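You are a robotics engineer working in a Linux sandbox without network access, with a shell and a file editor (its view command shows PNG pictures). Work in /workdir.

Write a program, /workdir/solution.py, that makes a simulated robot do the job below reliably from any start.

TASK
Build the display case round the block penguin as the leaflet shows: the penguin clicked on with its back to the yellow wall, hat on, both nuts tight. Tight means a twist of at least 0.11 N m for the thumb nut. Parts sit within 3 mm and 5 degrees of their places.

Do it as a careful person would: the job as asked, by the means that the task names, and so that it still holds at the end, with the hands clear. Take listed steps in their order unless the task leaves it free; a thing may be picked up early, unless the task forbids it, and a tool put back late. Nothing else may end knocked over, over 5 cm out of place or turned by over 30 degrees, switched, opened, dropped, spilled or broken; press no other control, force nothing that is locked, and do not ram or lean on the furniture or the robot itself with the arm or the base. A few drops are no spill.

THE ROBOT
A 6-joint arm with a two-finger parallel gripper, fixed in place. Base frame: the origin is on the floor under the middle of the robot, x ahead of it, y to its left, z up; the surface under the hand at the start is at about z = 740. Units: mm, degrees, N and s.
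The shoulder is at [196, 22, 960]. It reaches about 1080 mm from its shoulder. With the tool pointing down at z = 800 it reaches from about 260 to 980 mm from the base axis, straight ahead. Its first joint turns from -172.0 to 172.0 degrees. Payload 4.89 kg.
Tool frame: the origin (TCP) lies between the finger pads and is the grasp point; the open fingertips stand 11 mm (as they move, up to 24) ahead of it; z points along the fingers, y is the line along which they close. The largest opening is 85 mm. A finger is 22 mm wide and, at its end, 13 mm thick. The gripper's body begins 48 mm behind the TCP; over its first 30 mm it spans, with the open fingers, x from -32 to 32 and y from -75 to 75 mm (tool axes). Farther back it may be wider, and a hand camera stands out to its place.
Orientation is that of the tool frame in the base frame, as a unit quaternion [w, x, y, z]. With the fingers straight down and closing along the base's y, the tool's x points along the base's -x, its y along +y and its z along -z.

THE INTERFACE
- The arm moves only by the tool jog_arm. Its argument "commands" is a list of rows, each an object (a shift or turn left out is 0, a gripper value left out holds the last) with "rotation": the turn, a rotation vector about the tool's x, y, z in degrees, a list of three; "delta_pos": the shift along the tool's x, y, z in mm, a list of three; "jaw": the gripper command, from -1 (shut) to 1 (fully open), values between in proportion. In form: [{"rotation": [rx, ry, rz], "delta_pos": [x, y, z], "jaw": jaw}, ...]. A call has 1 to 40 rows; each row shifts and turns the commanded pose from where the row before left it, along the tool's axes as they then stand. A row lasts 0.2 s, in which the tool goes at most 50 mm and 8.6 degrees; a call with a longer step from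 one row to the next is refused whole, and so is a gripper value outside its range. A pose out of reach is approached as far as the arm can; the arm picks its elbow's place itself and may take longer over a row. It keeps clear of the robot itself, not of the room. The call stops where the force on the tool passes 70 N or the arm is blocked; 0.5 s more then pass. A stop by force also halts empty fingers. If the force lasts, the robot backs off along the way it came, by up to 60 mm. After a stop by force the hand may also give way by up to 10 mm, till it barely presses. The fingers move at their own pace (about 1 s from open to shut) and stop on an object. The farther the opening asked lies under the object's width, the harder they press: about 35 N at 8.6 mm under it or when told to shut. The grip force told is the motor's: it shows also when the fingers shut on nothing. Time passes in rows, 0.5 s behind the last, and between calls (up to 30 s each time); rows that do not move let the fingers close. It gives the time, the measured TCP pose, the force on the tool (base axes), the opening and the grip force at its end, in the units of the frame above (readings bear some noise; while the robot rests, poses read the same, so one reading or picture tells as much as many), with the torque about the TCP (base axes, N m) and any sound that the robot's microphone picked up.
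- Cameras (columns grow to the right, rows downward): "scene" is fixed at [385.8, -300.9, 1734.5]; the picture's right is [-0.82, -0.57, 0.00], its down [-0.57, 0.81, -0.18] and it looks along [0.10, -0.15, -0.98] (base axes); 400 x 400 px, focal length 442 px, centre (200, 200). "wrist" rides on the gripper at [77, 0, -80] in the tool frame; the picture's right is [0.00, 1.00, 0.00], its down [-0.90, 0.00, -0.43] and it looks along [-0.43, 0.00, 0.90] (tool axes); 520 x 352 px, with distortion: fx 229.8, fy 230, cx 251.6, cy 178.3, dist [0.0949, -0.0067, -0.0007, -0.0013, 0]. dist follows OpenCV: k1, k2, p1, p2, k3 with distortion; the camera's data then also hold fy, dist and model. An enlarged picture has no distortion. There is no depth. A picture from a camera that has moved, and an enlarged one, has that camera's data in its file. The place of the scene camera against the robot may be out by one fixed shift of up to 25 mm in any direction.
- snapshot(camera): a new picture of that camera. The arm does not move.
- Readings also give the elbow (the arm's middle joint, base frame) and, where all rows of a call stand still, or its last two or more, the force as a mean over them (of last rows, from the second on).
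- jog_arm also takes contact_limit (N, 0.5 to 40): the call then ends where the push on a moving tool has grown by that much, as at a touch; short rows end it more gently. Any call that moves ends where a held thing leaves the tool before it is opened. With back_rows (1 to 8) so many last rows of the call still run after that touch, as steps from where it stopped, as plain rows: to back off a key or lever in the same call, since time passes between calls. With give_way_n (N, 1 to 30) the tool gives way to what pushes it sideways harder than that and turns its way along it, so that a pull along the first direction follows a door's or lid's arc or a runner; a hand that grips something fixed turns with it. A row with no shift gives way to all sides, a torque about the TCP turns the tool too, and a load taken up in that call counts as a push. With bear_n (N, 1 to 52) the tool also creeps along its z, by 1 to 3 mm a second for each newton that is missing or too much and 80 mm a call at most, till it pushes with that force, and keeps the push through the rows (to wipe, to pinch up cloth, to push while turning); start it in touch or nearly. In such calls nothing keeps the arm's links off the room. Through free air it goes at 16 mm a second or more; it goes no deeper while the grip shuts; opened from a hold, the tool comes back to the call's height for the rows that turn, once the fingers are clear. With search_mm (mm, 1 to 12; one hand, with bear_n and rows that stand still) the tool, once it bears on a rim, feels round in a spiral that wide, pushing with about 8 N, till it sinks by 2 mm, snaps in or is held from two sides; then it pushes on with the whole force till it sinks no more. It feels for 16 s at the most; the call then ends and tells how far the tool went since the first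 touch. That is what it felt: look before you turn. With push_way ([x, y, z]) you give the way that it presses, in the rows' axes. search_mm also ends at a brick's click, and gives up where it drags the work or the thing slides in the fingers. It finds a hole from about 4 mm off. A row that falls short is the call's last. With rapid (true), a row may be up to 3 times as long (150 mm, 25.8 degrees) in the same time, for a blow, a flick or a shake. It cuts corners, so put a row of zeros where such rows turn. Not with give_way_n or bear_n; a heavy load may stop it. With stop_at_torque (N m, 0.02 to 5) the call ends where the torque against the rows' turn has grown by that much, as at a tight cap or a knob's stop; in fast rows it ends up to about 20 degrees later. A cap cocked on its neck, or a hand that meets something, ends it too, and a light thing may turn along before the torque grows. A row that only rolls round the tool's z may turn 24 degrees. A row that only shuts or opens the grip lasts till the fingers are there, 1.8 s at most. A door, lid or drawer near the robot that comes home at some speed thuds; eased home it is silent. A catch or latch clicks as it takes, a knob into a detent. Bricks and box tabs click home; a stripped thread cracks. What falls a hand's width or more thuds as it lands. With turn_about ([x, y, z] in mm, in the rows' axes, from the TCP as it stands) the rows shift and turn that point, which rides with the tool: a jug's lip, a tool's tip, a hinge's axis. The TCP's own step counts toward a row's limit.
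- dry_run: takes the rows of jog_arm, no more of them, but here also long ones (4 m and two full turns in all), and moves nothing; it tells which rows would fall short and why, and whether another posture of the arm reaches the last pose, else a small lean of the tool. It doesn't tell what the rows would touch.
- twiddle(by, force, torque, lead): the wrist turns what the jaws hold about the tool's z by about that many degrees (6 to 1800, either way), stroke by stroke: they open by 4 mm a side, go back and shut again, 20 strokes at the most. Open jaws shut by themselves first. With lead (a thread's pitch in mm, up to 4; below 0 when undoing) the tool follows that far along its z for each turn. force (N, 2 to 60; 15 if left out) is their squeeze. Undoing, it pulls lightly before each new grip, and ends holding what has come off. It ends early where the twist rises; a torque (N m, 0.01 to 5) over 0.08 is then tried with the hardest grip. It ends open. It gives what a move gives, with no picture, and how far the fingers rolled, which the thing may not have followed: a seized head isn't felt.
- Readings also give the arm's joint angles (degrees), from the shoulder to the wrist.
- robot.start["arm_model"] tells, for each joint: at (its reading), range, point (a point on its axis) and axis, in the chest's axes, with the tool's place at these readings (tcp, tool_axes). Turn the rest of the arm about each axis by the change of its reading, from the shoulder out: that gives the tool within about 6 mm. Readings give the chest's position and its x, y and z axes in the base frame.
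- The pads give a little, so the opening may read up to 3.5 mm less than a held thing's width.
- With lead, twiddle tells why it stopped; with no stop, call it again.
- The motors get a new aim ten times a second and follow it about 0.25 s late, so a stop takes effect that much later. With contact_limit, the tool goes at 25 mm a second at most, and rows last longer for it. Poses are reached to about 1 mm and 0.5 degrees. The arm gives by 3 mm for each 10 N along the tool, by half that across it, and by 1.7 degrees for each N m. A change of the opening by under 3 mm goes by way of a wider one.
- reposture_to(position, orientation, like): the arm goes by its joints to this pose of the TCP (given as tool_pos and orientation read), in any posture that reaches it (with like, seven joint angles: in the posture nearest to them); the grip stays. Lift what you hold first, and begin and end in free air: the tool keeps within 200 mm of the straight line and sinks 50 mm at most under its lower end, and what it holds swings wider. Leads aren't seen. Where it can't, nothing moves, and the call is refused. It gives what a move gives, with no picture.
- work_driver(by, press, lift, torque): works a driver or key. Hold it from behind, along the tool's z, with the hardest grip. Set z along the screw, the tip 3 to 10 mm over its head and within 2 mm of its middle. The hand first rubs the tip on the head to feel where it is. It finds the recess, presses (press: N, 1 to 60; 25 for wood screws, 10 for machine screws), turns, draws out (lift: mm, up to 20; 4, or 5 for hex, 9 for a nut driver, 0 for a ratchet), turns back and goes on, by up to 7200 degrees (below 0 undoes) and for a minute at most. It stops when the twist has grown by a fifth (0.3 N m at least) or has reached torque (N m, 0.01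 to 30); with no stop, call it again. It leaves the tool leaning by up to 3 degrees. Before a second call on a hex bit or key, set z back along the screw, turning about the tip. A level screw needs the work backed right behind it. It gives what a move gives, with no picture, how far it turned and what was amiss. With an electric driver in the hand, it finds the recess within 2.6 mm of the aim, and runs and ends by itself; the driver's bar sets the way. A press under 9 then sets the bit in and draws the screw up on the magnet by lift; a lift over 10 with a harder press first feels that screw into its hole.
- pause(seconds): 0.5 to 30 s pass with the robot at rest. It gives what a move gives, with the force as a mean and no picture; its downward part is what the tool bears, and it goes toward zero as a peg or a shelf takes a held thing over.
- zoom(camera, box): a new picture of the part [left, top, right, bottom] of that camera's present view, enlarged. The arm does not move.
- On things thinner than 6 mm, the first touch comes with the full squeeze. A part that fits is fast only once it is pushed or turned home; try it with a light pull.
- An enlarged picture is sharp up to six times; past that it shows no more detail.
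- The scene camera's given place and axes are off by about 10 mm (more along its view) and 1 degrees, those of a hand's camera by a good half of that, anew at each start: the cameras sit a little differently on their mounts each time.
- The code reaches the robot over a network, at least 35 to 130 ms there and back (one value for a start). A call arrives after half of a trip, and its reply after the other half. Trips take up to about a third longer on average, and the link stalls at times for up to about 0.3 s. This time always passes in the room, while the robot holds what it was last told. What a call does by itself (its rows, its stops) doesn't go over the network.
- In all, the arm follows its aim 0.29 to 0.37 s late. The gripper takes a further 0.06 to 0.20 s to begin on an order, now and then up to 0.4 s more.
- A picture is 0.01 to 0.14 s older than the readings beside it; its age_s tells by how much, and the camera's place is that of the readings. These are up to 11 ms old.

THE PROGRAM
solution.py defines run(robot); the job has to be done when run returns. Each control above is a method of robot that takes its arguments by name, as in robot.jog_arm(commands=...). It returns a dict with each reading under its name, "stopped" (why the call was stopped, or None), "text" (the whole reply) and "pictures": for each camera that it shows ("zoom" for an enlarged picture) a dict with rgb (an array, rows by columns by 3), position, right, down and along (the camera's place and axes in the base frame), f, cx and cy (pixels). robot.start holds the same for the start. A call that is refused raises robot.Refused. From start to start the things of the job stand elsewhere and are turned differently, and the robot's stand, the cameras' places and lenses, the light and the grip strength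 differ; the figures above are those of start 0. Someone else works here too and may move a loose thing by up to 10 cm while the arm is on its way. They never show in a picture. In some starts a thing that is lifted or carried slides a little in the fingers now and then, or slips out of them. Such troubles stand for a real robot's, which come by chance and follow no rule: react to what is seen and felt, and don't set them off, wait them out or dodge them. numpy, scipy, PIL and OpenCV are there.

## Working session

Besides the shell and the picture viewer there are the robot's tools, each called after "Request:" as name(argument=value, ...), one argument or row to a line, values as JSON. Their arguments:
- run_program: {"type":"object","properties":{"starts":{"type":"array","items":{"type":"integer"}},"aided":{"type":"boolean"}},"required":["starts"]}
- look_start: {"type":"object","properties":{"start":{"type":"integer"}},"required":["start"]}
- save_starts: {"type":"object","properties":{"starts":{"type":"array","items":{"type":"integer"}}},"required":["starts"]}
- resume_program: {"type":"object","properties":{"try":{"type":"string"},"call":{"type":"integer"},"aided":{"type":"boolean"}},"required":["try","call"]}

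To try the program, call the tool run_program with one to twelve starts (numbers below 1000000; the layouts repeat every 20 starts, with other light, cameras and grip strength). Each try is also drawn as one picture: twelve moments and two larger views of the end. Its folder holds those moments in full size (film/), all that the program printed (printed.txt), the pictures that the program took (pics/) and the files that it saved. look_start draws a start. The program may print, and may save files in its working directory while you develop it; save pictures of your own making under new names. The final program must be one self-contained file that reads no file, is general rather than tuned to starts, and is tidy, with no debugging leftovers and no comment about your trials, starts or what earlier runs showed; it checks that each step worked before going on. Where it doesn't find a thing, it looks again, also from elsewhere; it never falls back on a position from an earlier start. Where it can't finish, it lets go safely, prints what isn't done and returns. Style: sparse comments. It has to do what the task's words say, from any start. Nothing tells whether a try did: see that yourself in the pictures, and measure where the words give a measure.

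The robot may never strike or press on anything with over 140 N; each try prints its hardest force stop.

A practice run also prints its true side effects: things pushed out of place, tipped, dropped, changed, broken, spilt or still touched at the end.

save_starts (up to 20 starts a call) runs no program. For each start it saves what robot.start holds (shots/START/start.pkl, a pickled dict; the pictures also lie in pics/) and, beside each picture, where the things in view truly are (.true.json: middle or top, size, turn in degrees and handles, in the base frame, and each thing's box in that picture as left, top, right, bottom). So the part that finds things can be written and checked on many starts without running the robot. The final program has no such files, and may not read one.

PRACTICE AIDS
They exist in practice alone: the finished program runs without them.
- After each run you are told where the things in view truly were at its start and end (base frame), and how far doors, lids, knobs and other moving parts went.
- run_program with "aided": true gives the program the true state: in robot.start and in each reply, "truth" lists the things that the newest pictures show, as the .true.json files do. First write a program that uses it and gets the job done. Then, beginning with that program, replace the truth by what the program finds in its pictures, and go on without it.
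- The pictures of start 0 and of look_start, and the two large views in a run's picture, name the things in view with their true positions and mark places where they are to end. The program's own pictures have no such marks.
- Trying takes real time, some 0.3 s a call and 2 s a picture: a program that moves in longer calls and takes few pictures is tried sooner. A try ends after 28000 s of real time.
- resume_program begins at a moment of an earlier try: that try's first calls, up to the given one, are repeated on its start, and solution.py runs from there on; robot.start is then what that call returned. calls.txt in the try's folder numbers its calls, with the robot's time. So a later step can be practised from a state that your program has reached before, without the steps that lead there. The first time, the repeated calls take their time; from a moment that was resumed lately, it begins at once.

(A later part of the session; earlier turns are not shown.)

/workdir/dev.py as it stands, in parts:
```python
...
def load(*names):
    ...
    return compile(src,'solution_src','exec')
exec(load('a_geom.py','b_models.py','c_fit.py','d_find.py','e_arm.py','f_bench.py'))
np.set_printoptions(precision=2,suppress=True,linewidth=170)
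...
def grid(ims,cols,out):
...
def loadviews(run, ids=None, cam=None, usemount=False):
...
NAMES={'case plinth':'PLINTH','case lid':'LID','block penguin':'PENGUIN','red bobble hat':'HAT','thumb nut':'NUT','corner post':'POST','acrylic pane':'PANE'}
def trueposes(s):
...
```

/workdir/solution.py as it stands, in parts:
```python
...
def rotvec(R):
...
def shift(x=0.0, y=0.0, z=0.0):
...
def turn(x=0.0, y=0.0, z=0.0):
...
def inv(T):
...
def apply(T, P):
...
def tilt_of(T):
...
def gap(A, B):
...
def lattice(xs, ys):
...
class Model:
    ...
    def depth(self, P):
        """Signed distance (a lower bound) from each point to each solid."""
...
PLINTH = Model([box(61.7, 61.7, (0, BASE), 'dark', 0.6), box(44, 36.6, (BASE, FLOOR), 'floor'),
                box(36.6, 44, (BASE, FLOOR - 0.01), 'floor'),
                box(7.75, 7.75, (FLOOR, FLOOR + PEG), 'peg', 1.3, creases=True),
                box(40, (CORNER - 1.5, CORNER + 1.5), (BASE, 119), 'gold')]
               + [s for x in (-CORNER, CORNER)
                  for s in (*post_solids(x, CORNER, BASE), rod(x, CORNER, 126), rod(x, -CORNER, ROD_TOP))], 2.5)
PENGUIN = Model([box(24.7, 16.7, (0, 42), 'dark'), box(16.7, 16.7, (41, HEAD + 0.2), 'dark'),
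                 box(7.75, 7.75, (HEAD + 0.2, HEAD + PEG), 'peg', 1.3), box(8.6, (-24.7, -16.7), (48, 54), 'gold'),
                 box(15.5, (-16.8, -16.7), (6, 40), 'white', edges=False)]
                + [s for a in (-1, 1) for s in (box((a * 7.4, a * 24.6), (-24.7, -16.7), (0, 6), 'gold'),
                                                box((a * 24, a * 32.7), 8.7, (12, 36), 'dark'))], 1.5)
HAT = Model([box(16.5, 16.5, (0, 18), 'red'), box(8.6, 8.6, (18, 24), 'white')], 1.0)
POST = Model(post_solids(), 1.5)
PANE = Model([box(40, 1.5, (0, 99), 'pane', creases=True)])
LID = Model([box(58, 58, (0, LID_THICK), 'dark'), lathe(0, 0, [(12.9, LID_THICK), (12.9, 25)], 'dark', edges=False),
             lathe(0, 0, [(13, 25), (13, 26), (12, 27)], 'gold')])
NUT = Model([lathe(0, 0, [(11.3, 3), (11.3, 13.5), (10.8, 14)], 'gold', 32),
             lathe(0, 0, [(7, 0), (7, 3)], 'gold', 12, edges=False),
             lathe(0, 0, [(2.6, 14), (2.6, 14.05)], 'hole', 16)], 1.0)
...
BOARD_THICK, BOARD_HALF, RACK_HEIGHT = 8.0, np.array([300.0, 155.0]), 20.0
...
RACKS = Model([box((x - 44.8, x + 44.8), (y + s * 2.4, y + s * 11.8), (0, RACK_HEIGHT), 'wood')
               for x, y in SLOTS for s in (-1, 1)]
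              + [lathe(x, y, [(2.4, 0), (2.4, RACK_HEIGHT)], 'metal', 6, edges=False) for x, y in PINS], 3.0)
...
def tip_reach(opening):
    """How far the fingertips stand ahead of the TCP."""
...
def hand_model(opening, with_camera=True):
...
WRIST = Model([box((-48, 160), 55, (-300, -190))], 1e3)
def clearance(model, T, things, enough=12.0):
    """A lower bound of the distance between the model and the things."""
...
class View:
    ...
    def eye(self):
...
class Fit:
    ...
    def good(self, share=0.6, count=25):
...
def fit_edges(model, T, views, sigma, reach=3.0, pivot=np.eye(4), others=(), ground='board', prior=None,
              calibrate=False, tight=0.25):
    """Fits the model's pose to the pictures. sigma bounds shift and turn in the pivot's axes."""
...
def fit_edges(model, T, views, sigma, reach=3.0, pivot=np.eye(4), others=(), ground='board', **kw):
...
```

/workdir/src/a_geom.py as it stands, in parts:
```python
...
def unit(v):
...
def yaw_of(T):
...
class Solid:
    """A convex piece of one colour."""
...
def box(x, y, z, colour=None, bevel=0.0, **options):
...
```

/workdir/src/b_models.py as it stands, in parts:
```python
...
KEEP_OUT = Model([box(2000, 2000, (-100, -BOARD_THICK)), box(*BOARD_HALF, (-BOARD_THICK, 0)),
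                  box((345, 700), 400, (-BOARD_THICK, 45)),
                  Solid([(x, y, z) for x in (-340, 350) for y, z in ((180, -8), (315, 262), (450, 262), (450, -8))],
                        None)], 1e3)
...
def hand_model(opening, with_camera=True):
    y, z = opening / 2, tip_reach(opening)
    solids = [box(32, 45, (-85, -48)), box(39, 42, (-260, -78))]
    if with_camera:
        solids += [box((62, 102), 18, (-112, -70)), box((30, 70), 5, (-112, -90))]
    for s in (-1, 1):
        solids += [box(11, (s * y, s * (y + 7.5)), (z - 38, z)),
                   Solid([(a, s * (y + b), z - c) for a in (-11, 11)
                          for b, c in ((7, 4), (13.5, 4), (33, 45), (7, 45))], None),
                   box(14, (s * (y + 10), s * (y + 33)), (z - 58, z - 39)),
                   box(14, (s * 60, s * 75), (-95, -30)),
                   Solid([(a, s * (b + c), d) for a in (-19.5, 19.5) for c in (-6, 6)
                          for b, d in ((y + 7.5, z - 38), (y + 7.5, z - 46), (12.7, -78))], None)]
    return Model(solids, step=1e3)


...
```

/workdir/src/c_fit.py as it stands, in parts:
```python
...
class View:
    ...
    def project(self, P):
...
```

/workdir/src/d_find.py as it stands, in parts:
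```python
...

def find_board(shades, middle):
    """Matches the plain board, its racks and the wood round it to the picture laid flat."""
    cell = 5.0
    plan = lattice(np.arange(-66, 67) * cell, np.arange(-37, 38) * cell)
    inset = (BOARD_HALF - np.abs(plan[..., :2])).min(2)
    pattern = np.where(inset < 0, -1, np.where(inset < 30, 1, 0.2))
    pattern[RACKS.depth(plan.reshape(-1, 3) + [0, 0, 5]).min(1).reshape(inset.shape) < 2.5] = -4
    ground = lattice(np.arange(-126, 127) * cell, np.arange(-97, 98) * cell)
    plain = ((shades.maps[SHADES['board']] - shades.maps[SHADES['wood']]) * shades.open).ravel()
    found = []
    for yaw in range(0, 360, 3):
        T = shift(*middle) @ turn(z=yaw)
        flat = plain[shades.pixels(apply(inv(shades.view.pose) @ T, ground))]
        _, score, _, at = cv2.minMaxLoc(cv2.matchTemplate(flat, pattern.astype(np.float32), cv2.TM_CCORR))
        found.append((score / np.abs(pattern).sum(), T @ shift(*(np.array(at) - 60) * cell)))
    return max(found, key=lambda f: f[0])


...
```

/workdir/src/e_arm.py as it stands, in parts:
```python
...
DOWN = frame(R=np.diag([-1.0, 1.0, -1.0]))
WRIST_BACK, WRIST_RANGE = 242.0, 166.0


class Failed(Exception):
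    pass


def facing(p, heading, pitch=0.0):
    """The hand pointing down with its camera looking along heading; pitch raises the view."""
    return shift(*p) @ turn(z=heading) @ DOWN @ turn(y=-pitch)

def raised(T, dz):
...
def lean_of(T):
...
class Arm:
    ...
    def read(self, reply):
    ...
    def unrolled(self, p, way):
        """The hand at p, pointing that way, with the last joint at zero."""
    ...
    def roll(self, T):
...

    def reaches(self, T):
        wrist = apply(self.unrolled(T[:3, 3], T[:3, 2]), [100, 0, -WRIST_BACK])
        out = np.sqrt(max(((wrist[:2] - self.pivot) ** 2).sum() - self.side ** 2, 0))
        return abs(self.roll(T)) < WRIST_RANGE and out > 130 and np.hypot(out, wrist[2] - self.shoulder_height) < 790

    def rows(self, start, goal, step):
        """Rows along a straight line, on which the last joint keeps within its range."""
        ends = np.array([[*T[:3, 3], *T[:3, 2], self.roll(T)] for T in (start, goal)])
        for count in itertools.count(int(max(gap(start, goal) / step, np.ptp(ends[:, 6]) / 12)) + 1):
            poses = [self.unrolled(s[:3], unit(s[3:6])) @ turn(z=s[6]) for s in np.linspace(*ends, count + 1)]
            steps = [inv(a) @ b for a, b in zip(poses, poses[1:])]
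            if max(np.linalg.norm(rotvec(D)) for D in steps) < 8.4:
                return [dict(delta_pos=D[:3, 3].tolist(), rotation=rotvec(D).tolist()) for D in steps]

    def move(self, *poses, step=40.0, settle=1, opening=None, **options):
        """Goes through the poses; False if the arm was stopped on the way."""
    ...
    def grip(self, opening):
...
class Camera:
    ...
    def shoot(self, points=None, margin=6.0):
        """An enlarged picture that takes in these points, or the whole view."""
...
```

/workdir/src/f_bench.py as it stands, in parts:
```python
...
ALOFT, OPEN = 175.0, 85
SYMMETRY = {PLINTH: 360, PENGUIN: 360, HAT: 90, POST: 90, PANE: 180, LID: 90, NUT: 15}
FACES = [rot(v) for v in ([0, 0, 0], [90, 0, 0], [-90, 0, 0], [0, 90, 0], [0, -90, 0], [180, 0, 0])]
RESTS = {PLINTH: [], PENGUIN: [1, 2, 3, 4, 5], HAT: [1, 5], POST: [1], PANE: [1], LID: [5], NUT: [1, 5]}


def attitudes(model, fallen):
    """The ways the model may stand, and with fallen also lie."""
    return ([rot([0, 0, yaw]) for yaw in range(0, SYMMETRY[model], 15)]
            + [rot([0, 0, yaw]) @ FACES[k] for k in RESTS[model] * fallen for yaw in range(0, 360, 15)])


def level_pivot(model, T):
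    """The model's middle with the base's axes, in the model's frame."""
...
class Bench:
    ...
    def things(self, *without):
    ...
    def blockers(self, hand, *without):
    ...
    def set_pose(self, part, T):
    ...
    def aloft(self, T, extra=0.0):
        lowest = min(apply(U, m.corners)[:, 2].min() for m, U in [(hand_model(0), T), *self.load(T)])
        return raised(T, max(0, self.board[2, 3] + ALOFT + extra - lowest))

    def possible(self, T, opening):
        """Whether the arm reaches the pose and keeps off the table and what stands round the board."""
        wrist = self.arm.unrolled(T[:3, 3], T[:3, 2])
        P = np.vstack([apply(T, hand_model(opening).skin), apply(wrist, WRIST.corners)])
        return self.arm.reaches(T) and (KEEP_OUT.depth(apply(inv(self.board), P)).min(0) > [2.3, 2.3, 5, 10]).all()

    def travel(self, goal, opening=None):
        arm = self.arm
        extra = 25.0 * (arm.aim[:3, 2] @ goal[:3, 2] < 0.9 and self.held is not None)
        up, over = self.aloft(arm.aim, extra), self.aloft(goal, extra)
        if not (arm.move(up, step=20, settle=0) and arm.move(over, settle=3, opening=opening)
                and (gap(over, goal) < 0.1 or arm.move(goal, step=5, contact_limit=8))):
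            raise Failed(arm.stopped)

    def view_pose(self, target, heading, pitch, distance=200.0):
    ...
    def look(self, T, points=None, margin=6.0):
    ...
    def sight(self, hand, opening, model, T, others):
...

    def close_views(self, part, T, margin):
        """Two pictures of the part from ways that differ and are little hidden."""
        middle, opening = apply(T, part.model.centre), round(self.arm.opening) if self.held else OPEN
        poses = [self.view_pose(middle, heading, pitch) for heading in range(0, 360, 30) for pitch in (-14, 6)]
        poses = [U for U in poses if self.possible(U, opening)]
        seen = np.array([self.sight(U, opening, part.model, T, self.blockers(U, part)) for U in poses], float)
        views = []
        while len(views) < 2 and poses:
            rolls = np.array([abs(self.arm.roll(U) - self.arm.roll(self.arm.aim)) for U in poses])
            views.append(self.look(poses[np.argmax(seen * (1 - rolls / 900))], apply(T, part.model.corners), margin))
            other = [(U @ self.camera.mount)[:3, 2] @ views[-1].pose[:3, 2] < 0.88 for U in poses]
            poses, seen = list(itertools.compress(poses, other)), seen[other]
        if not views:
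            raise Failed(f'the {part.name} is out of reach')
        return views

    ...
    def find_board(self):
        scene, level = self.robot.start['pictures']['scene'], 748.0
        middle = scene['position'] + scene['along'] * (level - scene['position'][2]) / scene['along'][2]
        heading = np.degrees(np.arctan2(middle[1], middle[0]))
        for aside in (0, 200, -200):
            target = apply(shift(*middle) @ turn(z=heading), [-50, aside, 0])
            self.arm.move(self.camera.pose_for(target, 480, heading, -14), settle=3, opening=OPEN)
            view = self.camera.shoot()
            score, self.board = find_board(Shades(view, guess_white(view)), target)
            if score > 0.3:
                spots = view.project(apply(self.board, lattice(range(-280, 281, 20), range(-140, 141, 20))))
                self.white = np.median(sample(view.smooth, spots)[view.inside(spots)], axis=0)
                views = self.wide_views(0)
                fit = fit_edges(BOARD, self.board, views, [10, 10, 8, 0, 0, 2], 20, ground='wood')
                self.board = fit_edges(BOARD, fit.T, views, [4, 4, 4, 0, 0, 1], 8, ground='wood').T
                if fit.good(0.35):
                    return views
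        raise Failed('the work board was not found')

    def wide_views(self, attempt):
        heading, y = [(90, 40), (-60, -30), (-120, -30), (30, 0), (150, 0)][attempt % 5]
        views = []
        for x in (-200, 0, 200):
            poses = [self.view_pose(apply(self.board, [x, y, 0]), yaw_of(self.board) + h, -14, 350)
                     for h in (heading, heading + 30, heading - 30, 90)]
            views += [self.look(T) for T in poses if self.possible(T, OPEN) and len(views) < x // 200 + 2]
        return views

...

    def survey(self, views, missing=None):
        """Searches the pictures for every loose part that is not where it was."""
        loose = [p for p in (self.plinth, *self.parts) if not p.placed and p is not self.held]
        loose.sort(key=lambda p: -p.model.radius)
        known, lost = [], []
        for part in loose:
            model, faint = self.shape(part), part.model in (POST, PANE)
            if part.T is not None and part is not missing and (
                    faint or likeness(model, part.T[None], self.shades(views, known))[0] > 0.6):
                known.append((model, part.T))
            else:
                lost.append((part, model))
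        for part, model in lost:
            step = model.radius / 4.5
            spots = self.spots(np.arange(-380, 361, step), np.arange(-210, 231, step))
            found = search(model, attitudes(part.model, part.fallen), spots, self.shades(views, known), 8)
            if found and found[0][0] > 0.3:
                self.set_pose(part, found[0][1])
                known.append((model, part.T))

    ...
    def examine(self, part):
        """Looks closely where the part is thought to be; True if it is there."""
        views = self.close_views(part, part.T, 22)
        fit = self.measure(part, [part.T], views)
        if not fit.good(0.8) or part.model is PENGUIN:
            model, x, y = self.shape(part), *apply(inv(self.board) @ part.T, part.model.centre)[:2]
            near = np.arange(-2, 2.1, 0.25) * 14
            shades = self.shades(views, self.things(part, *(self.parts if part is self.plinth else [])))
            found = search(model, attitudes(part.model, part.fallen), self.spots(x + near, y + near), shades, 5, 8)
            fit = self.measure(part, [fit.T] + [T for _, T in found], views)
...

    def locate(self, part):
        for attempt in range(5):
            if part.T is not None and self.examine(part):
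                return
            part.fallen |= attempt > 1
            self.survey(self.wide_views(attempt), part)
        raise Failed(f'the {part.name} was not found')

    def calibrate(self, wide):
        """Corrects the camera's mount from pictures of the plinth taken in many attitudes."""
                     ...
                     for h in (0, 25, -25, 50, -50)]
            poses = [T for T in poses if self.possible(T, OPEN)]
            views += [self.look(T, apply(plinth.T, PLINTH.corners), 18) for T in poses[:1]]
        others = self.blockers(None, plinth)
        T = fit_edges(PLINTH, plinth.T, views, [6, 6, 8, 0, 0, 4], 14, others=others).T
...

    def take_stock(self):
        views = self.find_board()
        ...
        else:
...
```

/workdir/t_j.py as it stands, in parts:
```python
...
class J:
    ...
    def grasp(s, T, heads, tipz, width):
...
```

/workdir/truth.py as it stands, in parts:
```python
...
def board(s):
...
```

```bash
cd /workdir; python3 - <<'E'
p='src/d_find.py'; s=open(p).read()
s=s.replace("""    pattern[RACKS.depth(plan.reshape(-1, 3) + [0, 0, 5]).min(1).reshape(inset.shape) < 2.5] = -4
""","""    to_rack = RACKS.depth(plan.reshape(-1, 3) + [0, 0, 5])[:, RACKS.colours == 'wood'].min(1).reshape(inset.shape)
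    pattern = np.where(to_rack < 2.5, -4, np.where(to_rack < 16, 2.4, pattern))
""")
s=s.replace("def find_board(","def match_board(")
open(p,'w').write(s)
p='src/f_bench.py'; s=open(p).read()
s=s.replace("= find_board(Shades","= match_board(Shades")
s=s.replace("""            views += [self.look(T) for T in poses if self.possible(T, OPEN) and len(views) < x // 200 + 2]
""","""            views += [self.look(T) for T in self.first_possible(poses)]
""")
s=s.replace("""            poses = [T for T in poses if self.possible(T, OPEN)]
            views += [self.look(T, apply(plinth.T, PLINTH.corners), 18) for T in poses[:1]]
""","""            views += [self.look(T, apply(plinth.T, PLINTH.corners), 18) for T in self.first_possible(poses)]
""")
s=s.replace("""    def travel(self""","""    def first_possible(self, poses):
        return itertools.islice((T for T in poses if self.possible(T, OPEN)), 1)

    def travel(self""")
s=s.replace("for x in (-200, 0, 200):\n            poses = [self.view_pose(apply(self.board, [x, y, 0])","for x in (-220, 0, 220):\n            poses = [self.view_pose(apply(self.board, [x, y, 0])")
s=s.replace("[(90, 40), (-60, -30), (-120, -30), (30, 0), (150, 0)]","[(90, 30), (-60, -30), (-120, -30), (30, 0), (150, 0)]")
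s=s.replace("loose.sort(key=lambda p: -p.model.radius)","loose.sort(key=lambda p: SEARCH_ORDER.index(p.model))")
s=s.replace("def attitudes(","SEARCH_ORDER = [LID, PLINTH, HAT, PENGUIN, NUT, POST, PANE]\n\n\ndef attitudes(").replace("NUT: [1, 5]}\n\n\nSEARCH","NUT: [1, 5]}\nSEARCH")
s=s.replace("def survey(self, views, missing=None):","def survey(self, views, missing=None, not_at=()):")
s=s.replace("""            spots = self.spots(np.arange(-380, 361, step), np.arange(-210, 231, step))
""","""            spots = self.spots(np.arange(-380, 361, step), np.arange(-200, 231, step))
            for T in not_at if part is missing else ():
                spots = spots[np.linalg.norm((spots - apply(T, model.centre))[:, :2], axis=1) > model.radius]
""")
s=s.replace("""        for attempt in range(5):
            if part.T is not None and self.examine(part):
                return
            part.fallen |= attempt > 1
            self.survey(self.wide_views(attempt), part)
""","""        not_at = []
        for attempt in range(5):
            if part.T is not None and self.examine(part):
                return
            not_at += [part.T] * (attempt > 0 and part.T is not None)
            part.fallen |= attempt > 1
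            self.survey(self.wide_views(attempt), part, not_at)
""")
i=s.index("    def take_stock")
s=s[:i]+'''    def reset_parts(self):
        stations = {model: iter(self.stations(model)) for model in SYMMETRY}
        for part in self.parts:
            part.T = next(stations[part.model], None)

    def take_stock(self):
        views, not_at = self.find_board(), []
        for attempt in range(1, 5):
            self.reset_parts()
            self.survey(views, self.plinth, not_at[1:])
            if self.plinth.T is not None and self.calibrate(views):
                self.reset_parts()
                return self.survey(views)
            not_at += [self.plinth.T] * (self.plinth.T is not None)
            views = self.wide_views(attempt)
        raise Failed('the plinth was not found')
'''
s=s.replace("def close_views(self, part, T, margin):","def close_views(self, part, points, margin):")
s=s.replace("""        middle, opening = apply(T, part.model.centre), round(self.arm.opening) if self.held else OPEN
""","""        T, opening = part.T, round(self.arm.opening) if self.held else OPEN
        middle = apply(T, part.model.centre)
""")
s=s.replace("apply(T, part.model.corners), margin))\n            other","points, margin))\n            other")
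s=s.replace("views = self.close_views(part, part.T, 22)","views = self.close_views(part, apply(part.T, part.model.corners), 22)")
open(p,'w').write(s)
E
cat > src/g_job.py <<'E'


# ---------------------------------------------------------------- the job

# Per part: headings of the hand round it, its width there, and heights of the fingertips on it.
GRIPS = {PENGUIN: ((90, 270), 33, (45.5, 51)), HAT: (range(0, 360, 90), 33, (3.5, 7, 11)),
         POST: (range(0, 360, 90), 18, (64, 76)), PANE: ((0, 180), 3, (71, 78)),
         LID: (range(0, 360, 15), 26, (8.5, 14)), NUT: (range(0, 360, 15), 22, (3.3, 6, 8.5))}
LEANS, STEEPEST = (0, -12, 12, -25, 25, -40, 40, -55, 55), 56.0
NUDGES = [(0, 0), (0, 0), (1.2, 0), (-1.2, 0), (0, 1.2), (0, -1.2), (2.4, 0), (-2.4, 0)]
TWIST, LEAD = 0.17, 1.5


@functools.cache
def grips(model):
    """Poses of the hand in the part's frame, each with a cost, the plainest first."""
    headings, width, heights = GRIPS[model]
    return sorted(((0.12 * abs(lean) + 2.0 * k,
                    turn(z=heading) @ shift(z=height + 6) @ turn(y=lean) @ shift(z=tip_reach(width) - 6) @ DOWN)
                   for k, height in enumerate(heights) for heading in headings for lean in LEANS),
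                  key=lambda g: g[0])


def overlap(model, hold):
    """How far the fingertips reach over a part so held."""
    return tip_reach(GRIPS[model][1]) - apply(hold, model.corners)[:, 2].min()


class Choice:
    def __init__(self, merit, pose, opening):
        self.merit, self.pose, self.opening = merit, pose, opening


class Job(Bench):
    def __init__(self, robot):
        super().__init__(robot)
        self.first_hold = None

    # ------------------------------------------------------------ planning

    def room(self, part, hand, T, margins, enough):
        """The best opening for the hand round the part at T, by the room that it leaves."""
        width, others, best = GRIPS[part.model][1], self.things(part), None
        back = hand @ shift(z=-overlap(part.model, inv(hand) @ T) - 12)
        if lean_of(hand) > STEEPEST or not self.possible(hand, width):
            return None
        if not all(self.possible(U, width + margins[0]) for U in (back, self.aloft(back, 100 * (part.model is not NUT)))):
            return None
        for k, opening in enumerate(width + m for m in margins):
            model, room = hand_model(opening), enough
            if not self.possible(hand, opening) or clearance(model, hand, [(part.model, T)], 1) < 0.9:
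                continue
            for U in [hand] + [back, raised(hand, 25), raised(back, 40)] * int(lean_of(hand) > 5):
                room = clearance(model, U, others, room)
            room = clearance(WRIST, self.arm.unrolled(hand[:3, 3], hand[:3, 2]), others, room + 10) - 10
            if room > 0.8 and (best is None or room - k > best.merit):
                best = Choice(room - k, hand, opening)
        return best

    def seats(self, part):
        turns = [turn(z=yaw) for yaw in range(0, 360, SYMMETRY[part.model] * (2 if part.model is NUT else 1))]
        return [self.plinth.T @ part.seat @ U for U in turns]

    def parking(self, part):
        """Free places where the part can stand upright."""
        model, others = part.model, self.things(part)
        if model in (POST, PANE):
            free = [T for T in self.stations(model) if clearance(model, T, others[1:], 5) > 4]
            return [T @ turn(z=yaw) for T in free for yaw in range(0, 360, SYMMETRY[model])]
        spots = [self.board @ shift(*p) for p in lattice(range(-240, 241, 30), range(-90, 91, 30)).reshape(-1, 3)]
        room = [clearance(model, T, others, 70) - gap(T, self.arm.aim) / 30 for T in spots]
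        return [spots[k] @ turn(z=yaw) for k in np.argsort(room)[-3:] for yaw in range(0, 360, 45)]

    def best_goal(self, part, hold, goals, on_plinth):
        best = None
        for goal in goals:
            hand = goal @ inv(hold)
            if on_plinth and part.model is NUT and lean_of(hand) > 4:
                continue
            choice = self.room(part, hand, goal, (11, 7), 4)
            if choice:
                above = raised(hand, part.entry + 4)
                others = self.blockers(above, self.plinth, part) + [(part.model, above @ hold)]
                seen = self.sight(above, choice.opening, PLINTH, self.plinth.T, others) * on_plinth
                merit = choice.merit + min(seen / 200, 2) - abs(self.arm.roll(hand)) / (60 if part.model is NUT else 200)
                if best is None or merit > best.merit:
                    best = Choice(merit, goal, choice.opening)
        return best

    def plan(self, part):
        """The best grasp that leads to the part's seat, or else to a place where it can be taken anew."""
        for on_plinth in (True, False):
            goals, best = self.seats(part) if on_plinth else self.parking(part), None
            for cost, G in grips(part.model):
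                if best and 14 - cost < best.merit:
                    break
                take = self.room(part, part.T @ G, part.T, (18, 12, 7), 8)
                if take and (best is None or take.merit + 5 - cost > best.merit):
                    put = self.best_goal(part, inv(G), goals, on_plinth)
                    if put and (best is None or take.merit + put.merit - cost > best.merit):
                        best = Choice(take.merit + put.merit - cost, G, take.opening)
            if best:
                return best
        raise Failed(f'the {part.name} cannot be grasped')

    # ------------------------------------------------------------ taking a part

    def pick(self, part, grasp):
        arm, model, G = self.arm, part.model, grasp.pose
        self.travel(part.T @ G @ shift(z=-overlap(model, inv(G)) - 12), grasp.opening)
        view = self.camera.shoot(apply(part.T, model.corners))
        fit = fit_edges(model, part.T, [view], [1, 1, 0, 0, 0, 0.7], 3, level_pivot(model, part.T),
                        self.blockers(view.hand, part))
        if not fit.good(0.45, 15):
            raise Failed(f'the {part.name} is no longer where it was')
        part.T = fit.T
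        if not arm.move(part.T @ G, step=4, settle=2, contact_limit=6) and gap(arm.at, part.T @ G) > 2:
            raise Failed(f'the hand met something beside the {part.name}')
        before = inv(arm.at) @ part.T
        arm.grip(0)
        self.held, self.hold = part, shift(*(before - inv(G))[:3, 3] * [1, 0, 1]) @ inv(G)
        if not self.holding():
            self.held = None
            arm.grip(grasp.opening)
            raise Failed(f'the fingers missed the {part.name}')
        view = self.camera.shoot(apply(part.T, model.corners))
        fit = self.fit_hold(view, view.hand @ self.hold, [0.8, 0.3, 0.3, 0.4, 0.5, 2 if model is LID else 0.5])
        self.first_hold = self.hold = inv(view.hand) @ fit.T if fit.good(0.5, 15) else self.hold
        way = part.T[:3, 2] if tilt_of(part.T) < 5 and part.T[2, 2] > 0 else np.array([0, 0, 1])
        if not arm.move(shift(*way * 28) @ arm.aim, step=4, contact_limit=15):
            raise Failed(f'the {part.name} would not lift')

    def holding(self):
        width = GRIPS[self.held.model][1]
        return max(width - 4.5, 1.2) < self.arm.opening < width + 3

    def fit_hold(self, view, T, sigma):
        pivot = inv(T) @ view.hand @ shift(z=12)
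        return fit_edges(self.held.model, T, [view], sigma, 2.5, pivot, self.blockers(view.hand, self.held), None)

    def check_hold(self, view):
        """Finds how far the part has slid down in the fingers."""
        T = view.hand @ self.first_hold
        fits = [self.fit_hold(view, raised(T, -slide), [0.3, 0.3, 2, 0.4, 0.4, 0.5])
                for slide in np.arange(0, overlap(self.held.model, self.first_hold), 3.5)]
        fit = max(fits, key=lambda f: f.count * f.share)
        if fit.good(0.4, 12):
            self.hold = inv(view.hand) @ fit.T
        return fit

    # ------------------------------------------------------------ fitting a part

    def observe(self):
        """Takes a picture and brings the held part's and the plinth's poses up to date."""
        part, plinth = self.held, self.plinth
        if not self.holding():
            raise Failed(f'the {part.name} slipped out')
        view = self.camera.shoot(np.vstack([apply(self.arm.at @ self.hold @ U, part.model.corners)
                                            for U in (np.eye(4), shift(z=-12))] + [apply(plinth.T, PLINTH.corners)]))
        self.check_hold(view)
        fit = fit_edges(PLINTH, plinth.T, [view], [1.2, 1.2, 0, 0, 0, 0.8], 3, others=self.blockers(view.hand, plinth))
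        if fit.good(0.55, 30):
            self.set_pose(plinth, fit.T)
        return fit.share > 0.4 or fit.count < 30 * fit.share + 1

    def offset(self, goal):
        return inv(goal) @ self.arm.aim @ self.hold

    def line_up(self, place, height):
        """Brings the held part's lower end over its place."""
        for _ in range(3):
            self.arm.move(raised(self.plinth.T @ place, height) @ inv(self.hold), step=3, settle=3, contact_limit=5)
            if not self.observe():
                raise Moved()
            miss = self.offset(self.plinth.T @ place)
            if np.hypot(*miss[:2, 3]) < 0.7 and abs(miss[2, 3] - height) < 3 and np.linalg.norm(rotvec(miss)) < 1.2:
                return

    def sink(self, depth, step, limit):
        return self.arm.move(raised(self.arm.aim, -depth), step=step, contact_limit=limit)

    def insert(self, part, goal):
        arm, entry, place = self.arm, part.entry, inv(self.plinth.T) @ goal
        clicks, long = part.model in (PENGUIN, HAT), entry > 50

        def height(hold):
            return (inv(self.plinth.T @ place) @ arm.aim @ hold)[2, 3]

        self.travel(raised(raised(goal, entry + 28) @ inv(self.hold), 70 * (part.model is PENGUIN)))
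        if not self.observe():
            raise Moved()
        for nudge in NUDGES:
            self.line_up(place @ shift(*nudge), entry + 4)
            free = self.sink(height(self.first_hold) - entry + 6 if part.model is NUT else
                             height(self.hold) - entry + 7, 1.6, 4)
            heard = arm.heard
            if part.model is NUT:
                if not free:
                    return
            else:
                if not free and not long and self.observe() is None:
                    pass
                if free or height(self.hold) < entry - 3.5 or 'snap' in heard:
                    for limit in (12, 25, 40) if clicks else (10, 16):
                        if 'snap' not in heard:
                            self.sink(height(self.first_hold) + 2 + limit / 3, 5 if height(self.hold) > 30 else 2, limit)
                            heard += arm.heard
                            if not clicks and height(self.hold) < 3:
                                break
                    if 'snap' in heard or height(self.first_hold) < 1.5 or long and height(self.hold) < 30:
                        return
                    self.observe()
                    if height(self.hold) < 1.5:
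                        return
            arm.move(raised(arm.aim, entry + 4 - height(self.hold)), step=3, contact_limit=8)
        raise Failed(f'the {part.name} would not go in')

    def release(self, opening):
        arm, part = self.arm, self.held
        if arm.force[2] > 4:
            arm.move(raised(arm.aim, arm.force[2] / 4), step=3)
        part.T, self.held = arm.aim @ self.hold, None
        arm.grip(opening)
        arm.move(arm.aim @ shift(z=-overlap(part.model, self.hold) - 12), step=5, contact_limit=6)

    def set_down(self, part):
        put = self.best_goal(part, self.hold, self.parking(part), False)
        if put is None:
            raise Failed(f'there is no place to put the {part.name} down')
        self.travel(raised(put.pose, 50) @ inv(self.hold))
        self.check_hold(self.camera.shoot(apply(self.arm.at @ self.hold, part.model.corners), 15))
        self.arm.move(raised(put.pose, 24) @ inv(self.hold), step=4, contact_limit=5)
        self.arm.move(raised(put.pose, -4) @ inv(self.first_hold), step=2, contact_limit=4)
        self.release(put.opening)

    def tighten(self, part):
        arm = self.arm
        for _ in range(8):
            arm.read(self.robot.twiddle(by=900, force=15, torque=TWIST, lead=LEAD))
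            arm.aim, self.held, stopped = arm.at.copy(), None, arm.stopped or ''
            seat = self.plinth.T @ part.seat
            view = self.camera.shoot(apply(seat, NUT.corners), 16)
            fit = max((fit_edges(NUT, raised(seat, z), [view], [0.5, 0.5, 2, 0, 0, 0], 3, ground='dark')
                       for z in (0, 3, 6, 9, 12)), key=lambda f: f.count * f.share)
            if not fit.good(0.45, 15):
                part.T, part.fallen = None, True
                raise Failed(f'the {part.name} did not take the thread')
            part.T = fit.T
            if 'rose to the torque' in stopped and (inv(seat) @ fit.T)[2, 3] < 2.5:
                arm.move(raised(arm.aim, 25), step=5, contact_limit=6)
                return
            tips = max(fit.T[2, 3] + 1, seat[2, 3] + 5)
            hand = arm.unrolled(np.r_[fit.T[:2, 3], tips + tip_reach(22)], DOWN[:3, 2])
            arm.move(hand @ turn(z=arm.roll(arm.aim)), step=2, settle=2, contact_limit=5)
        raise Failed(f'the {part.name} did not get tight')

    def inspect(self, part):
        """Whether the part is seen to sit in its place."""
        views = self.close_views(part, np.vstack([apply(p.T, p.model.corners) for p in (part, self.plinth)]), 6)
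        fit = fit_edges(PLINTH, self.plinth.T, views, [2, 2, 0, 0, 0, 2], 5, others=self.blockers(None, self.plinth))
        if fit.good(0.55, 60):
            self.set_pose(self.plinth, fit.T)
        seat = min(self.seats(part), key=lambda T: np.linalg.norm(rotvec(inv(T) @ part.T)))
        fit = fit_edges(part.model, seat, views, [0.7, 0.7, 2, 0.7, 0.7, 2], 4, others=self.blockers(None, part),
                        ground='dark' if part.model is NUT else None)
        miss = inv(seat) @ fit.T
        part.placed = fit.good(0.4, 15) and np.linalg.norm(miss[:3, 3]) < 2.5 and np.linalg.norm(rotvec(miss)) < 4.5
        if part.placed:
            part.T = seat
        return part.placed

    def recover(self, part):
        arm = self.arm
        if self.held and not self.holding():
            self.held, part.T, part.fallen = None, None, True
        if self.aloft(arm.aim)[2, 3] > arm.aim[2, 3] + 1:
            arm.move(raised(arm.aim, 40) if self.held else arm.aim @ shift(z=-40), step=4, contact_limit=10)

    def assemble(self, part):
        for attempt in range(6):
            try:
                if not self.held:
                    self.locate(part)
                    self.pick(part, self.plan(part))
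                put = self.best_goal(part, self.hold, self.seats(part), True)
                if put is None:
                    self.set_down(part)
                    continue
                self.insert(part, put.pose)
                if part.model is NUT:
                    self.tighten(part)
                else:
                    self.release(put.opening)
                if self.inspect(part):
                    return
            except Moved:
                self.recover(part)
                self.locate(self.plinth)
            except Failed as trouble:
                print(f'{part.name}: {trouble}')
                self.recover(part)
        raise Failed(f'the {part.name} could not be fitted')


def run(robot):
    job = Job(robot)
    try:
        job.take_stock()
        for part in job.parts:
            job.assemble(part)
        print('The case is built.')
    except Failed as trouble:
        print(f'Stopped: {trouble}. Not done:', ', '.join(p.name for p in job.parts if not p.placed))
E
sed -i 's/^class Failed(Exception):\n    pass//' src/e_arm.py; python3 - <<'E'
p='/workdir/src/e_arm.py'; s=open(p).read()
s=s.replace("class Failed(Exception):\n    pass\n","class Failed(Exception):\n    pass\n\n\nclass Moved(Failed):\n    \"\"\"The plinth is not where it was.\"\"\"\n")
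open(p,'w').write(s)
E
cat > mk.sh <<'E'
cd /workdir; cat src/[a-g]_*.py "$@" > solution.py; python3 -m pyflakes solution.py 2>/dev/null; python3 -c "compile(open('solution.py').read(),'s','exec')"
E
sed -i "s/'f_bench.py'))/'f_bench.py','g_job.py'))/" dev.py
cat >> dev.py <<'E'
class FakeRobot:
    def __init__(s,n): s.start=pickle.load(open(f'/workdir/shots/{n%20}/start.pkl','rb'))
def truejob(s):
    j=Job(FakeRobot(s));tp,j.board=trueposes(s);j.reset_parts();used=[]
    for t in TR.things(s):
        if t['name'] not in NAMES or NAMES[t['name']] in('POST','PANE'): continue
        m=globals()[NAMES[t['name']]];p=[p for p in (j.plinth,*j.parts) if p.model is m and p.T is None][0]
        R=turn(z=t['yaw'])
        if t['tilt']>3:
            c=apply(inv(j.board),t['centre']);e=np.abs(c[:2])-BOARD_HALF;k=e.argmax();o=j.board[:3,k]*np.sign(c[k])
            R=turn(*np.cross([0,0,1],o)*t['tilt'])@R
        T=shift(*t['centre'])@R@shift(*-m.centre);p.T=raised(T,t['foot_top_z'][0]-apply(T,m.corners)[:,2].min())
    return j
E
cat > e8.py <<'E'
exec(open('dev.py').read())
import time
for s in map(int,sys.argv[1:]):
    j=truejob(s);o='%2d'%s;t0=time.time()
    for p in j.parts:
        try:
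            g=j.plan(p);put=j.best_goal(p,inv(g.pose),j.seats(p),True)
            tk=j.room(p,p.T@g.pose,p.T,(18,12,7),8)
            w=GRIPS[p.model][1];note=''
            if tk.merit<5: note+=' r%.1f/%d'%(tk.merit,tk.opening-w)
            if lean_of(g.pose)>1: note+=' L%.0f'%lean_of(g.pose)
            if put is None: note+=' PARK'
            elif put.merit<3: note+=' p%.1f/%d'%(put.merit,put.opening-w)
            if abs(apply(g.pose,[0,0,tip_reach(w)])[2]-GRIPS[p.model][2][0])>2: note+=' z%.0f'%apply(g.pose,[0,0,tip_reach(w)])[2]
            if note:o+=' | '+p.name+note
        except Failed as e: o+=' | '+p.name+' NONE'
        p.T=j.plinth.T@p.seat;p.placed=True
    print(o,'%.0fs'%(time.time()-t0),flush=True)
E
export OMP_NUM_THREADS=1; (python3 e8.py 0 1 2 3 4 5 6 7 8 9 > o1.txt 2>&1 & python3 e8.py 10 11 12 13 14 15 16 17 18 19 > o2.txt 2>&1; wait); cat o1.txt o2.txt
```

```text
 0 | penguin r1.0/18 L12 z51 | left nut L12 PARK z9 17s
 1 | hat L40 z12 11s
 2 | hat L25 z8 18s
 3 23s
 4 | hat L12 z7 16s
 5 25s
 6 30s
 7 | hat r5.0/18 L12 z7 28s
 8 | hat L12 z7 25s
 9 | penguin NONE | hat L12 z7 16s
10 | hat L12 z7 15s
11 | right nut r4.9/18 24s
12 | hat L25 z8 28s
13 | penguin L12 z51 28s
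14 20s
15 | hat NONE 30s
16 18s
17 26s
18 | hat L12 z7 31s
19 | penguin r1.5/7 z51 28s
```

```bash
cd /workdir; export OMP_NUM_THREADS=1; cat > e9.py <<'E'
exec(open('dev.py').read())
def why(j,part,hand,T,margins):
    w=GRIPS[part.model][1];back=hand@shift(z=-overlap(part.model,inv(hand)@T)-12)
    ko=lambda U,o:KEEP_OUT.depth(apply(inv(j.board)@U,hand_model(o).skin)).min(0).round(1)
    return 'roll %.0f reach %d/%d ko %s'%(j.arm.roll(hand),j.arm.reaches(hand),j.arm.reaches(j.aloft(back,100)),ko(hand,w))+''.join(' [%d self %.1f oth %.1f]'%(m,clearance(hand_model(w+m),hand,[(part.model,T)],5),clearance(hand_model(w+m),hand,j.things(part))) for m in margins)
for s,name,n in ((4,'hat',4),(9,'penguin',2),(15,'hat',4),(0,'penguin',2),(19,'penguin',2),(13,'penguin',2),(1,'hat',4)):
    j=truejob(s)
    for p in j.parts:
        if p.name==name:break
        p.T=j.plinth.T@p.seat;p.placed=True
    print(s,name,(inv(j.board)@p.T)[:3,3],round(yaw_of(inv(j.board)@p.T)))
    for cost,G in grips(p.model)[:n]:
        print('  pick',why(j,p,p.T@G,p.T,(18,7)))
    G=grips(p.model)[0][1]
    if s in (4,0):
      for g in j.seats(p): print('    put',why(j,p,g@G,g,(11,7)))
E
python3 e9.py
```

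```text
4 hat [-250.66   58.78    0.  ] 0
  pick roll 98 reach 1/1 ko [ 11.5   3.5 556.5  70.4] [18 self 5.0 oth -1.2] [7 self 3.5 oth -0.3]
  pick roll 8 reach 1/1 ko [ 11.5   3.5 520.6 103.6] [18 self 5.0 oth 1.7] [7 self 3.5 oth 1.7]
  pick roll -82 reach 1/1 ko [ 11.5   3.5 493.6  70.4] [18 self 5.0 oth -1.2] [7 self 3.5 oth -0.3]
  pick roll -172 reach 0/0 ko [ 11.5   3.5 520.6  64.1] [18 self 5.0 oth 12.0] [7 self 3.5 oth 12.0]
    put roll 13 reach 1/1 ko [101.5  93.5 318.7 247.7] [11 self 5.0 oth -0.5] [7 self 3.5 oth 1.1]
    put roll -77 reach 1/1 ko [101.5  93.5 292.4 223.3] [11 self 5.0 oth 5.3] [7 self 3.5 oth 4.1]
    put roll -167 reach 0/0 ko [101.5  93.5 318.7 217.6] [11 self 5.0 oth -0.5] [7 self 3.5 oth 1.1]
    put roll 103 reach 1/1 ko [101.5  93.5 340.3 223.3] [11 self 5.0 oth 5.3] [7 self 3.5 oth 4.1]
9 penguin [291.9  148.73   0.  ] 64
  pick roll -95 reach 1/0 ko [53.5 45.5 25.9 10. ] [18 self 5.0 oth 12.0] [7 self 3.3 oth 12.0]
  pick roll 85 reach 1/0 ko [53.5 45.5 25.9 10. ] [18 self 5.0 oth 12.0] [7 self 3.3 oth 12.0]
15 hat [-123.06  159.83   -1.59] 81
  pick roll 13 reach 1/1 ko [  4.8   2.9 391.8 -11.5] [18 self 5.0 oth 12.0] [7 self 3.5 oth 12.0]
  pick roll -77 reach 1/1 ko [  1.    6.7 364.5 -46.6] [18 self 5.0 oth 12.0] [7 self 3.5 oth 12.0]
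  pick roll -167 reach 0/0 ko [  4.8   2.9 391.8 -69.5] [18 self 5.0 oth 12.0] [7 self 3.5 oth 12.0]
  pick roll 103 reach 1/1 ko [  1.    6.7 423.3 -46.6] [18 self 5.0 oth 12.0] [7 self 3.5 oth 12.0]
0 penguin [129.65 -28.22   0.  ] 12
  pick roll -37 reach 1/1 ko [ 53.5  45.5 139.1 196. ] [18 self 5.0 oth -1.5] [7 self 3.3 oth -1.5]
  pick roll 143 reach 1/1 ko [ 53.5  45.5 139.1 159.4] [18 self 5.0 oth -1.5] [7 self 3.3 oth -1.5]
    put roll 78 reach 1/1 ko [ 77.5  69.5 297.9 194.6] [11 self 4.9 oth 11.6] [7 self 3.3 oth 11.6]
19 penguin [264.33 -31.57   0.  ] -109
  pick roll 64 reach 1/1 ko [ 53.5  45.5  51.4 169.6] [18 self 5.0 oth -0.9] [7 self 3.3 oth -0.9]
  pick roll -116 reach 1/1 ko [ 53.5  45.5  51.4 169.6] [18 self 5.0 oth -0.9] [7 self 3.3 oth -0.9]
13 penguin [ 34.62 129.91   0.  ] 50
  pick roll -55 reach 1/0 ko [ 53.5  45.5 220.4  33.1] [18 self 5.0 oth 12.0] [7 self 3.3 oth 12.0]
  pick roll 125 reach 1/0 ko [ 53.5  45.5 251.7  33.1] [18 self 5.0 oth 12.0] [7 self 3.3 oth 12.0]
1 hat [ 99.85 159.24  -1.71] -91
  pick roll 172 reach 0/0 ko [  5.3   2.8 169.9 -71.6] [18 self 5.0 oth 12.0] [7 self 3.5 oth 12.0]
  pick roll 82 reach 0/0 ko [  0.5   7.6 205.4 -47.5] [18 self 5.0 oth 12.0] [7 self 3.5 oth 12.0]
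  pick roll -8 reach 0/0 ko [  5.3   2.8 169.9  -9.8] [18 self 5.0 oth 12.0] [7 self 3.5 oth 12.0]
  pick roll -98 reach 0/0 ko [  0.5   7.6 142.9 -47.5] [18 self 5.0 oth 12.0] [7 self 3.5 oth 12.0]
```

```bash
cd /workdir; export OMP_NUM_THREADS=1; cat > e7.py <<'E'
exec(open('dev.py').read())
vs=loadviews('016_start26',[28],usemount=True);cam=vs[0].camera;E=loadviews('016_start26',[50],usemount=True)[0].camera.error;cam.error=E
v2=loadviews('015_start26',[3]);v2[0].camera.error=E
ims=[]
for v in vs+v2:
    im=cv2.resize(np.clip(v.rgb[:,:,::-1]*1.8,0,255).astype(np.uint8),None,fx=2,fy=2,interpolation=cv2.INTER_CUBIC)[300:]
    o=round(v.opening);y=o/2;z=tip_reach(o)
    th=np.arctan2(44,37)*0+np.arccos((y+7.4-13.2)/57.5)-np.arctan2(44,37)
    k=(30.6+31.5*np.cos(th)+3.76*np.sin(th),-83.5+31.5*np.sin(th)-3.76*np.cos(th))
    cp=Solid([(a,b+c,d+e) for a in (-13.5,13.5) for b,d in (k,(y+25.5,z-51)) for c,e in ((7,0),(-7,0),(0,7),(0,-7),(5,5))],None)
    for s,col in [(s,(0,255,0)) for s in hand_model(o,False).solids[2:7]]+[(cp,(255,0,255))]:
        if col==(0,255,0): s=Solid(s.points,None)
        for a,b,_,_ in s.edges:
            P=apply(v.hand,np.linspace(a,b,30));P=P[apply(inv(v.pose),P)[:,2]>5]
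            for u in v.project(P):
                if np.abs(u).max()<2000: cv2.circle(im,(int(u[0]*2+.5),int(u[1]*2+.5)-300),1,col,-1)
    ims.append(im)
grid(ims,1,'v/a.png')
E
python3 e7.py
```

```text
(no output)
```

View /workdir/v/a.png

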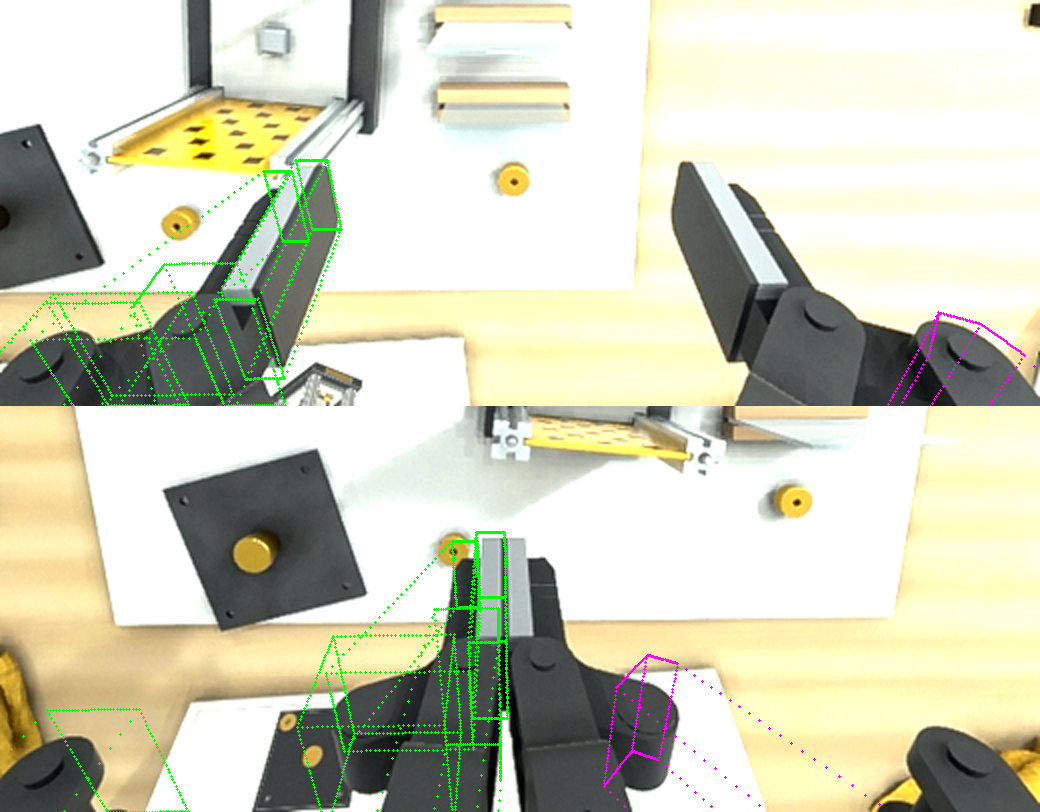

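```bash
cd /workdir; export OMP_NUM_THREADS=1; python3 - <<'E'
p='src/b_models.py'; s=open(p).read()
s=s.replace("box(14, (s * 60, s * 75), (-95, -30)),","box(13.5, (s * 60, s * 75), (-95, -33), bevel=3),")
open(p,'w').write(s)
p='src/e_arm.py'; s=open(p).read()
i=s.index("    def reaches");j=s.index("    def rows")
s=s[:i]+'''    def stretch(self, T):
        """How far the arm's upper two links have to span."""
        wrist = apply(self.unrolled(T[:3, 3], T[:3, 2]), [100, 0, -WRIST_BACK])
        out = np.sqrt(max(((wrist[:2] - self.pivot) ** 2).sum() - self.side ** 2, 0))
        return np.hypot(out, wrist[2] - self.shoulder_height)

    def reaches(self, T):
        return abs(self.roll(T)) < WRIST_RANGE and 200 < self.stretch(T) < SPAN

'''+s[j:]
s=s.replace("WRIST_BACK, WRIST_RANGE = 242.0, 166.0","WRIST_BACK, WRIST_RANGE, SPAN = 242.0, 168.0, 797.0")
open(p,'w').write(s)
p='src/f_bench.py'; s=open(p).read()
s=s.replace("""        return raised(T, max(0, self.board[2, 3] + ALOFT + extra - lowest))
""","""        T = raised(T, max(0, self.board[2, 3] + ALOFT + extra - lowest))
        for _ in range(12):
            if self.arm.stretch(T) > SPAN:
                T = shift(*-10 * unit(T[:2, 3])) @ T
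        return T
""")
s=s.replace("> [2.3, 2.3, 5, 10]","> [2.3, 2.3, 5, 5]")
open(p,'w').write(s)
p='src/g_job.py'; s=open(p).read()
i=s.index("# Per part");j=s.index("NUDGES =")
s=s[:i]+'''# Per part: its width between the fingers, and grips (headings of the hand, height of its tips), best first.
SQUARE, ROUND = range(0, 360, 90), range(0, 360, 15)
WIDTH = {PENGUIN: 33, HAT: 33, POST: 18, PANE: 3, LID: 26, NUT: 22}
GRIPS = {PENGUIN: [((90, 270), 45.5), ((90, 270), 50), ((0, 180), 55.5)], HAT: [(SQUARE, z) for z in (3.5, 6, 9)],
         POST: [(SQUARE, 64), (SQUARE, 76)], PANE: [((0, 180), 71), ((0, 180), 78)],
         LID: [(ROUND, 8.5), (ROUND, 14)], NUT: [(ROUND, z) for z in (3.3, 5.5, 8)]}
LEANS, STEEPEST = (0, -8, 8, -16, 16, -24, 24, -34, 34, -45, 45), 56.0
'''+s[j:]
i=s.index("    headings, width, heights = GRIPS[model]");j=s.index("def overlap")
s=s[:i]+'''    ahead = shift(z=tip_reach(WIDTH[model]) - 6) @ DOWN
    return sorted(((0.1 * abs(lean) + (lean != 0) + 2.0 * k, turn(z=heading) @ shift(z=z + 6) @ turn(y=lean) @ ahead)
                   for k, (headings, z) in enumerate(GRIPS[model]) for heading in headings for lean in LEANS),
                  key=lambda g: g[0])


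'''+s[j:]
s=s.replace("GRIPS[model][1]","WIDTH[model]").replace("GRIPS[part.model][1]","WIDTH[part.model]").replace("GRIPS[self.held.model][1]","WIDTH[self.held.model]")
s=s.replace("""        if lean_of(hand) > STEEPEST or not self.possible(hand, width):
            return None
        if not all(self.possible(U, width + margins[0]) for U in (back, self.aloft(back, 100 * (part.model is not NUT)))):
            return None
""","""        if lean_of(hand) > STEEPEST or not self.possible(hand, width) or not self.possible(back, width + margins[0]):
            return None
""")
s=s.replace("min(seen / 200, 2)","min(seen / 150, 1)").replace("14 - cost <","13 - cost <")
open(p,'w').write(s)
s=open('e8.py').read().replace("GRIPS[p.model][1]","WIDTH[p.model]").replace("GRIPS[p.model][2][0]","GRIPS[p.model][0][1]");open('e8.py','w').write(s)
s=open('e9.py').read().replace("GRIPS[part.model][1]","WIDTH[part.model]");open('e9.py','w').write(s)
E
(python3 e8.py 0 1 2 3 4 5 6 7 8 9 > o1.txt 2>&1 & python3 e8.py 10 11 12 13 14 15 16 17 18 19 > o2.txt 2>&1; wait); cat o1.txt o2.txt
```

```text
 0 | penguin PARK z56 | left pane p3.0/7 | left nut L16 PARK z8 55s
 1 | hat L16 z6 22s
 2 | hat L24 z10 23s
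 3 48s
 4 | hat L8 z6 | left pane p3.0/7 32s
 5 | right pane p2.9/7 44s
 6 43s
 7 | hat r4.5/18 L8 z6 46s
 8 | hat L8 z6 | right pane p3.0/7 57s
 9 | hat L8 z6 | right pane p2.9/7 49s
10 30s
11 | right pane p3.0/7 | right nut r4.9/18 39s
12 | hat L16 z6 | front pane p3.0/7 36s
13 27s
14 | left pane p3.0/7 46s
15 | hat L16 z6 37s
16 | hat L8 37s
17 41s
18 | hat L8 z6 | front pane p2.9/7 49s
19 | penguin r1.1/12 | front pane p3.0/7 49s
```

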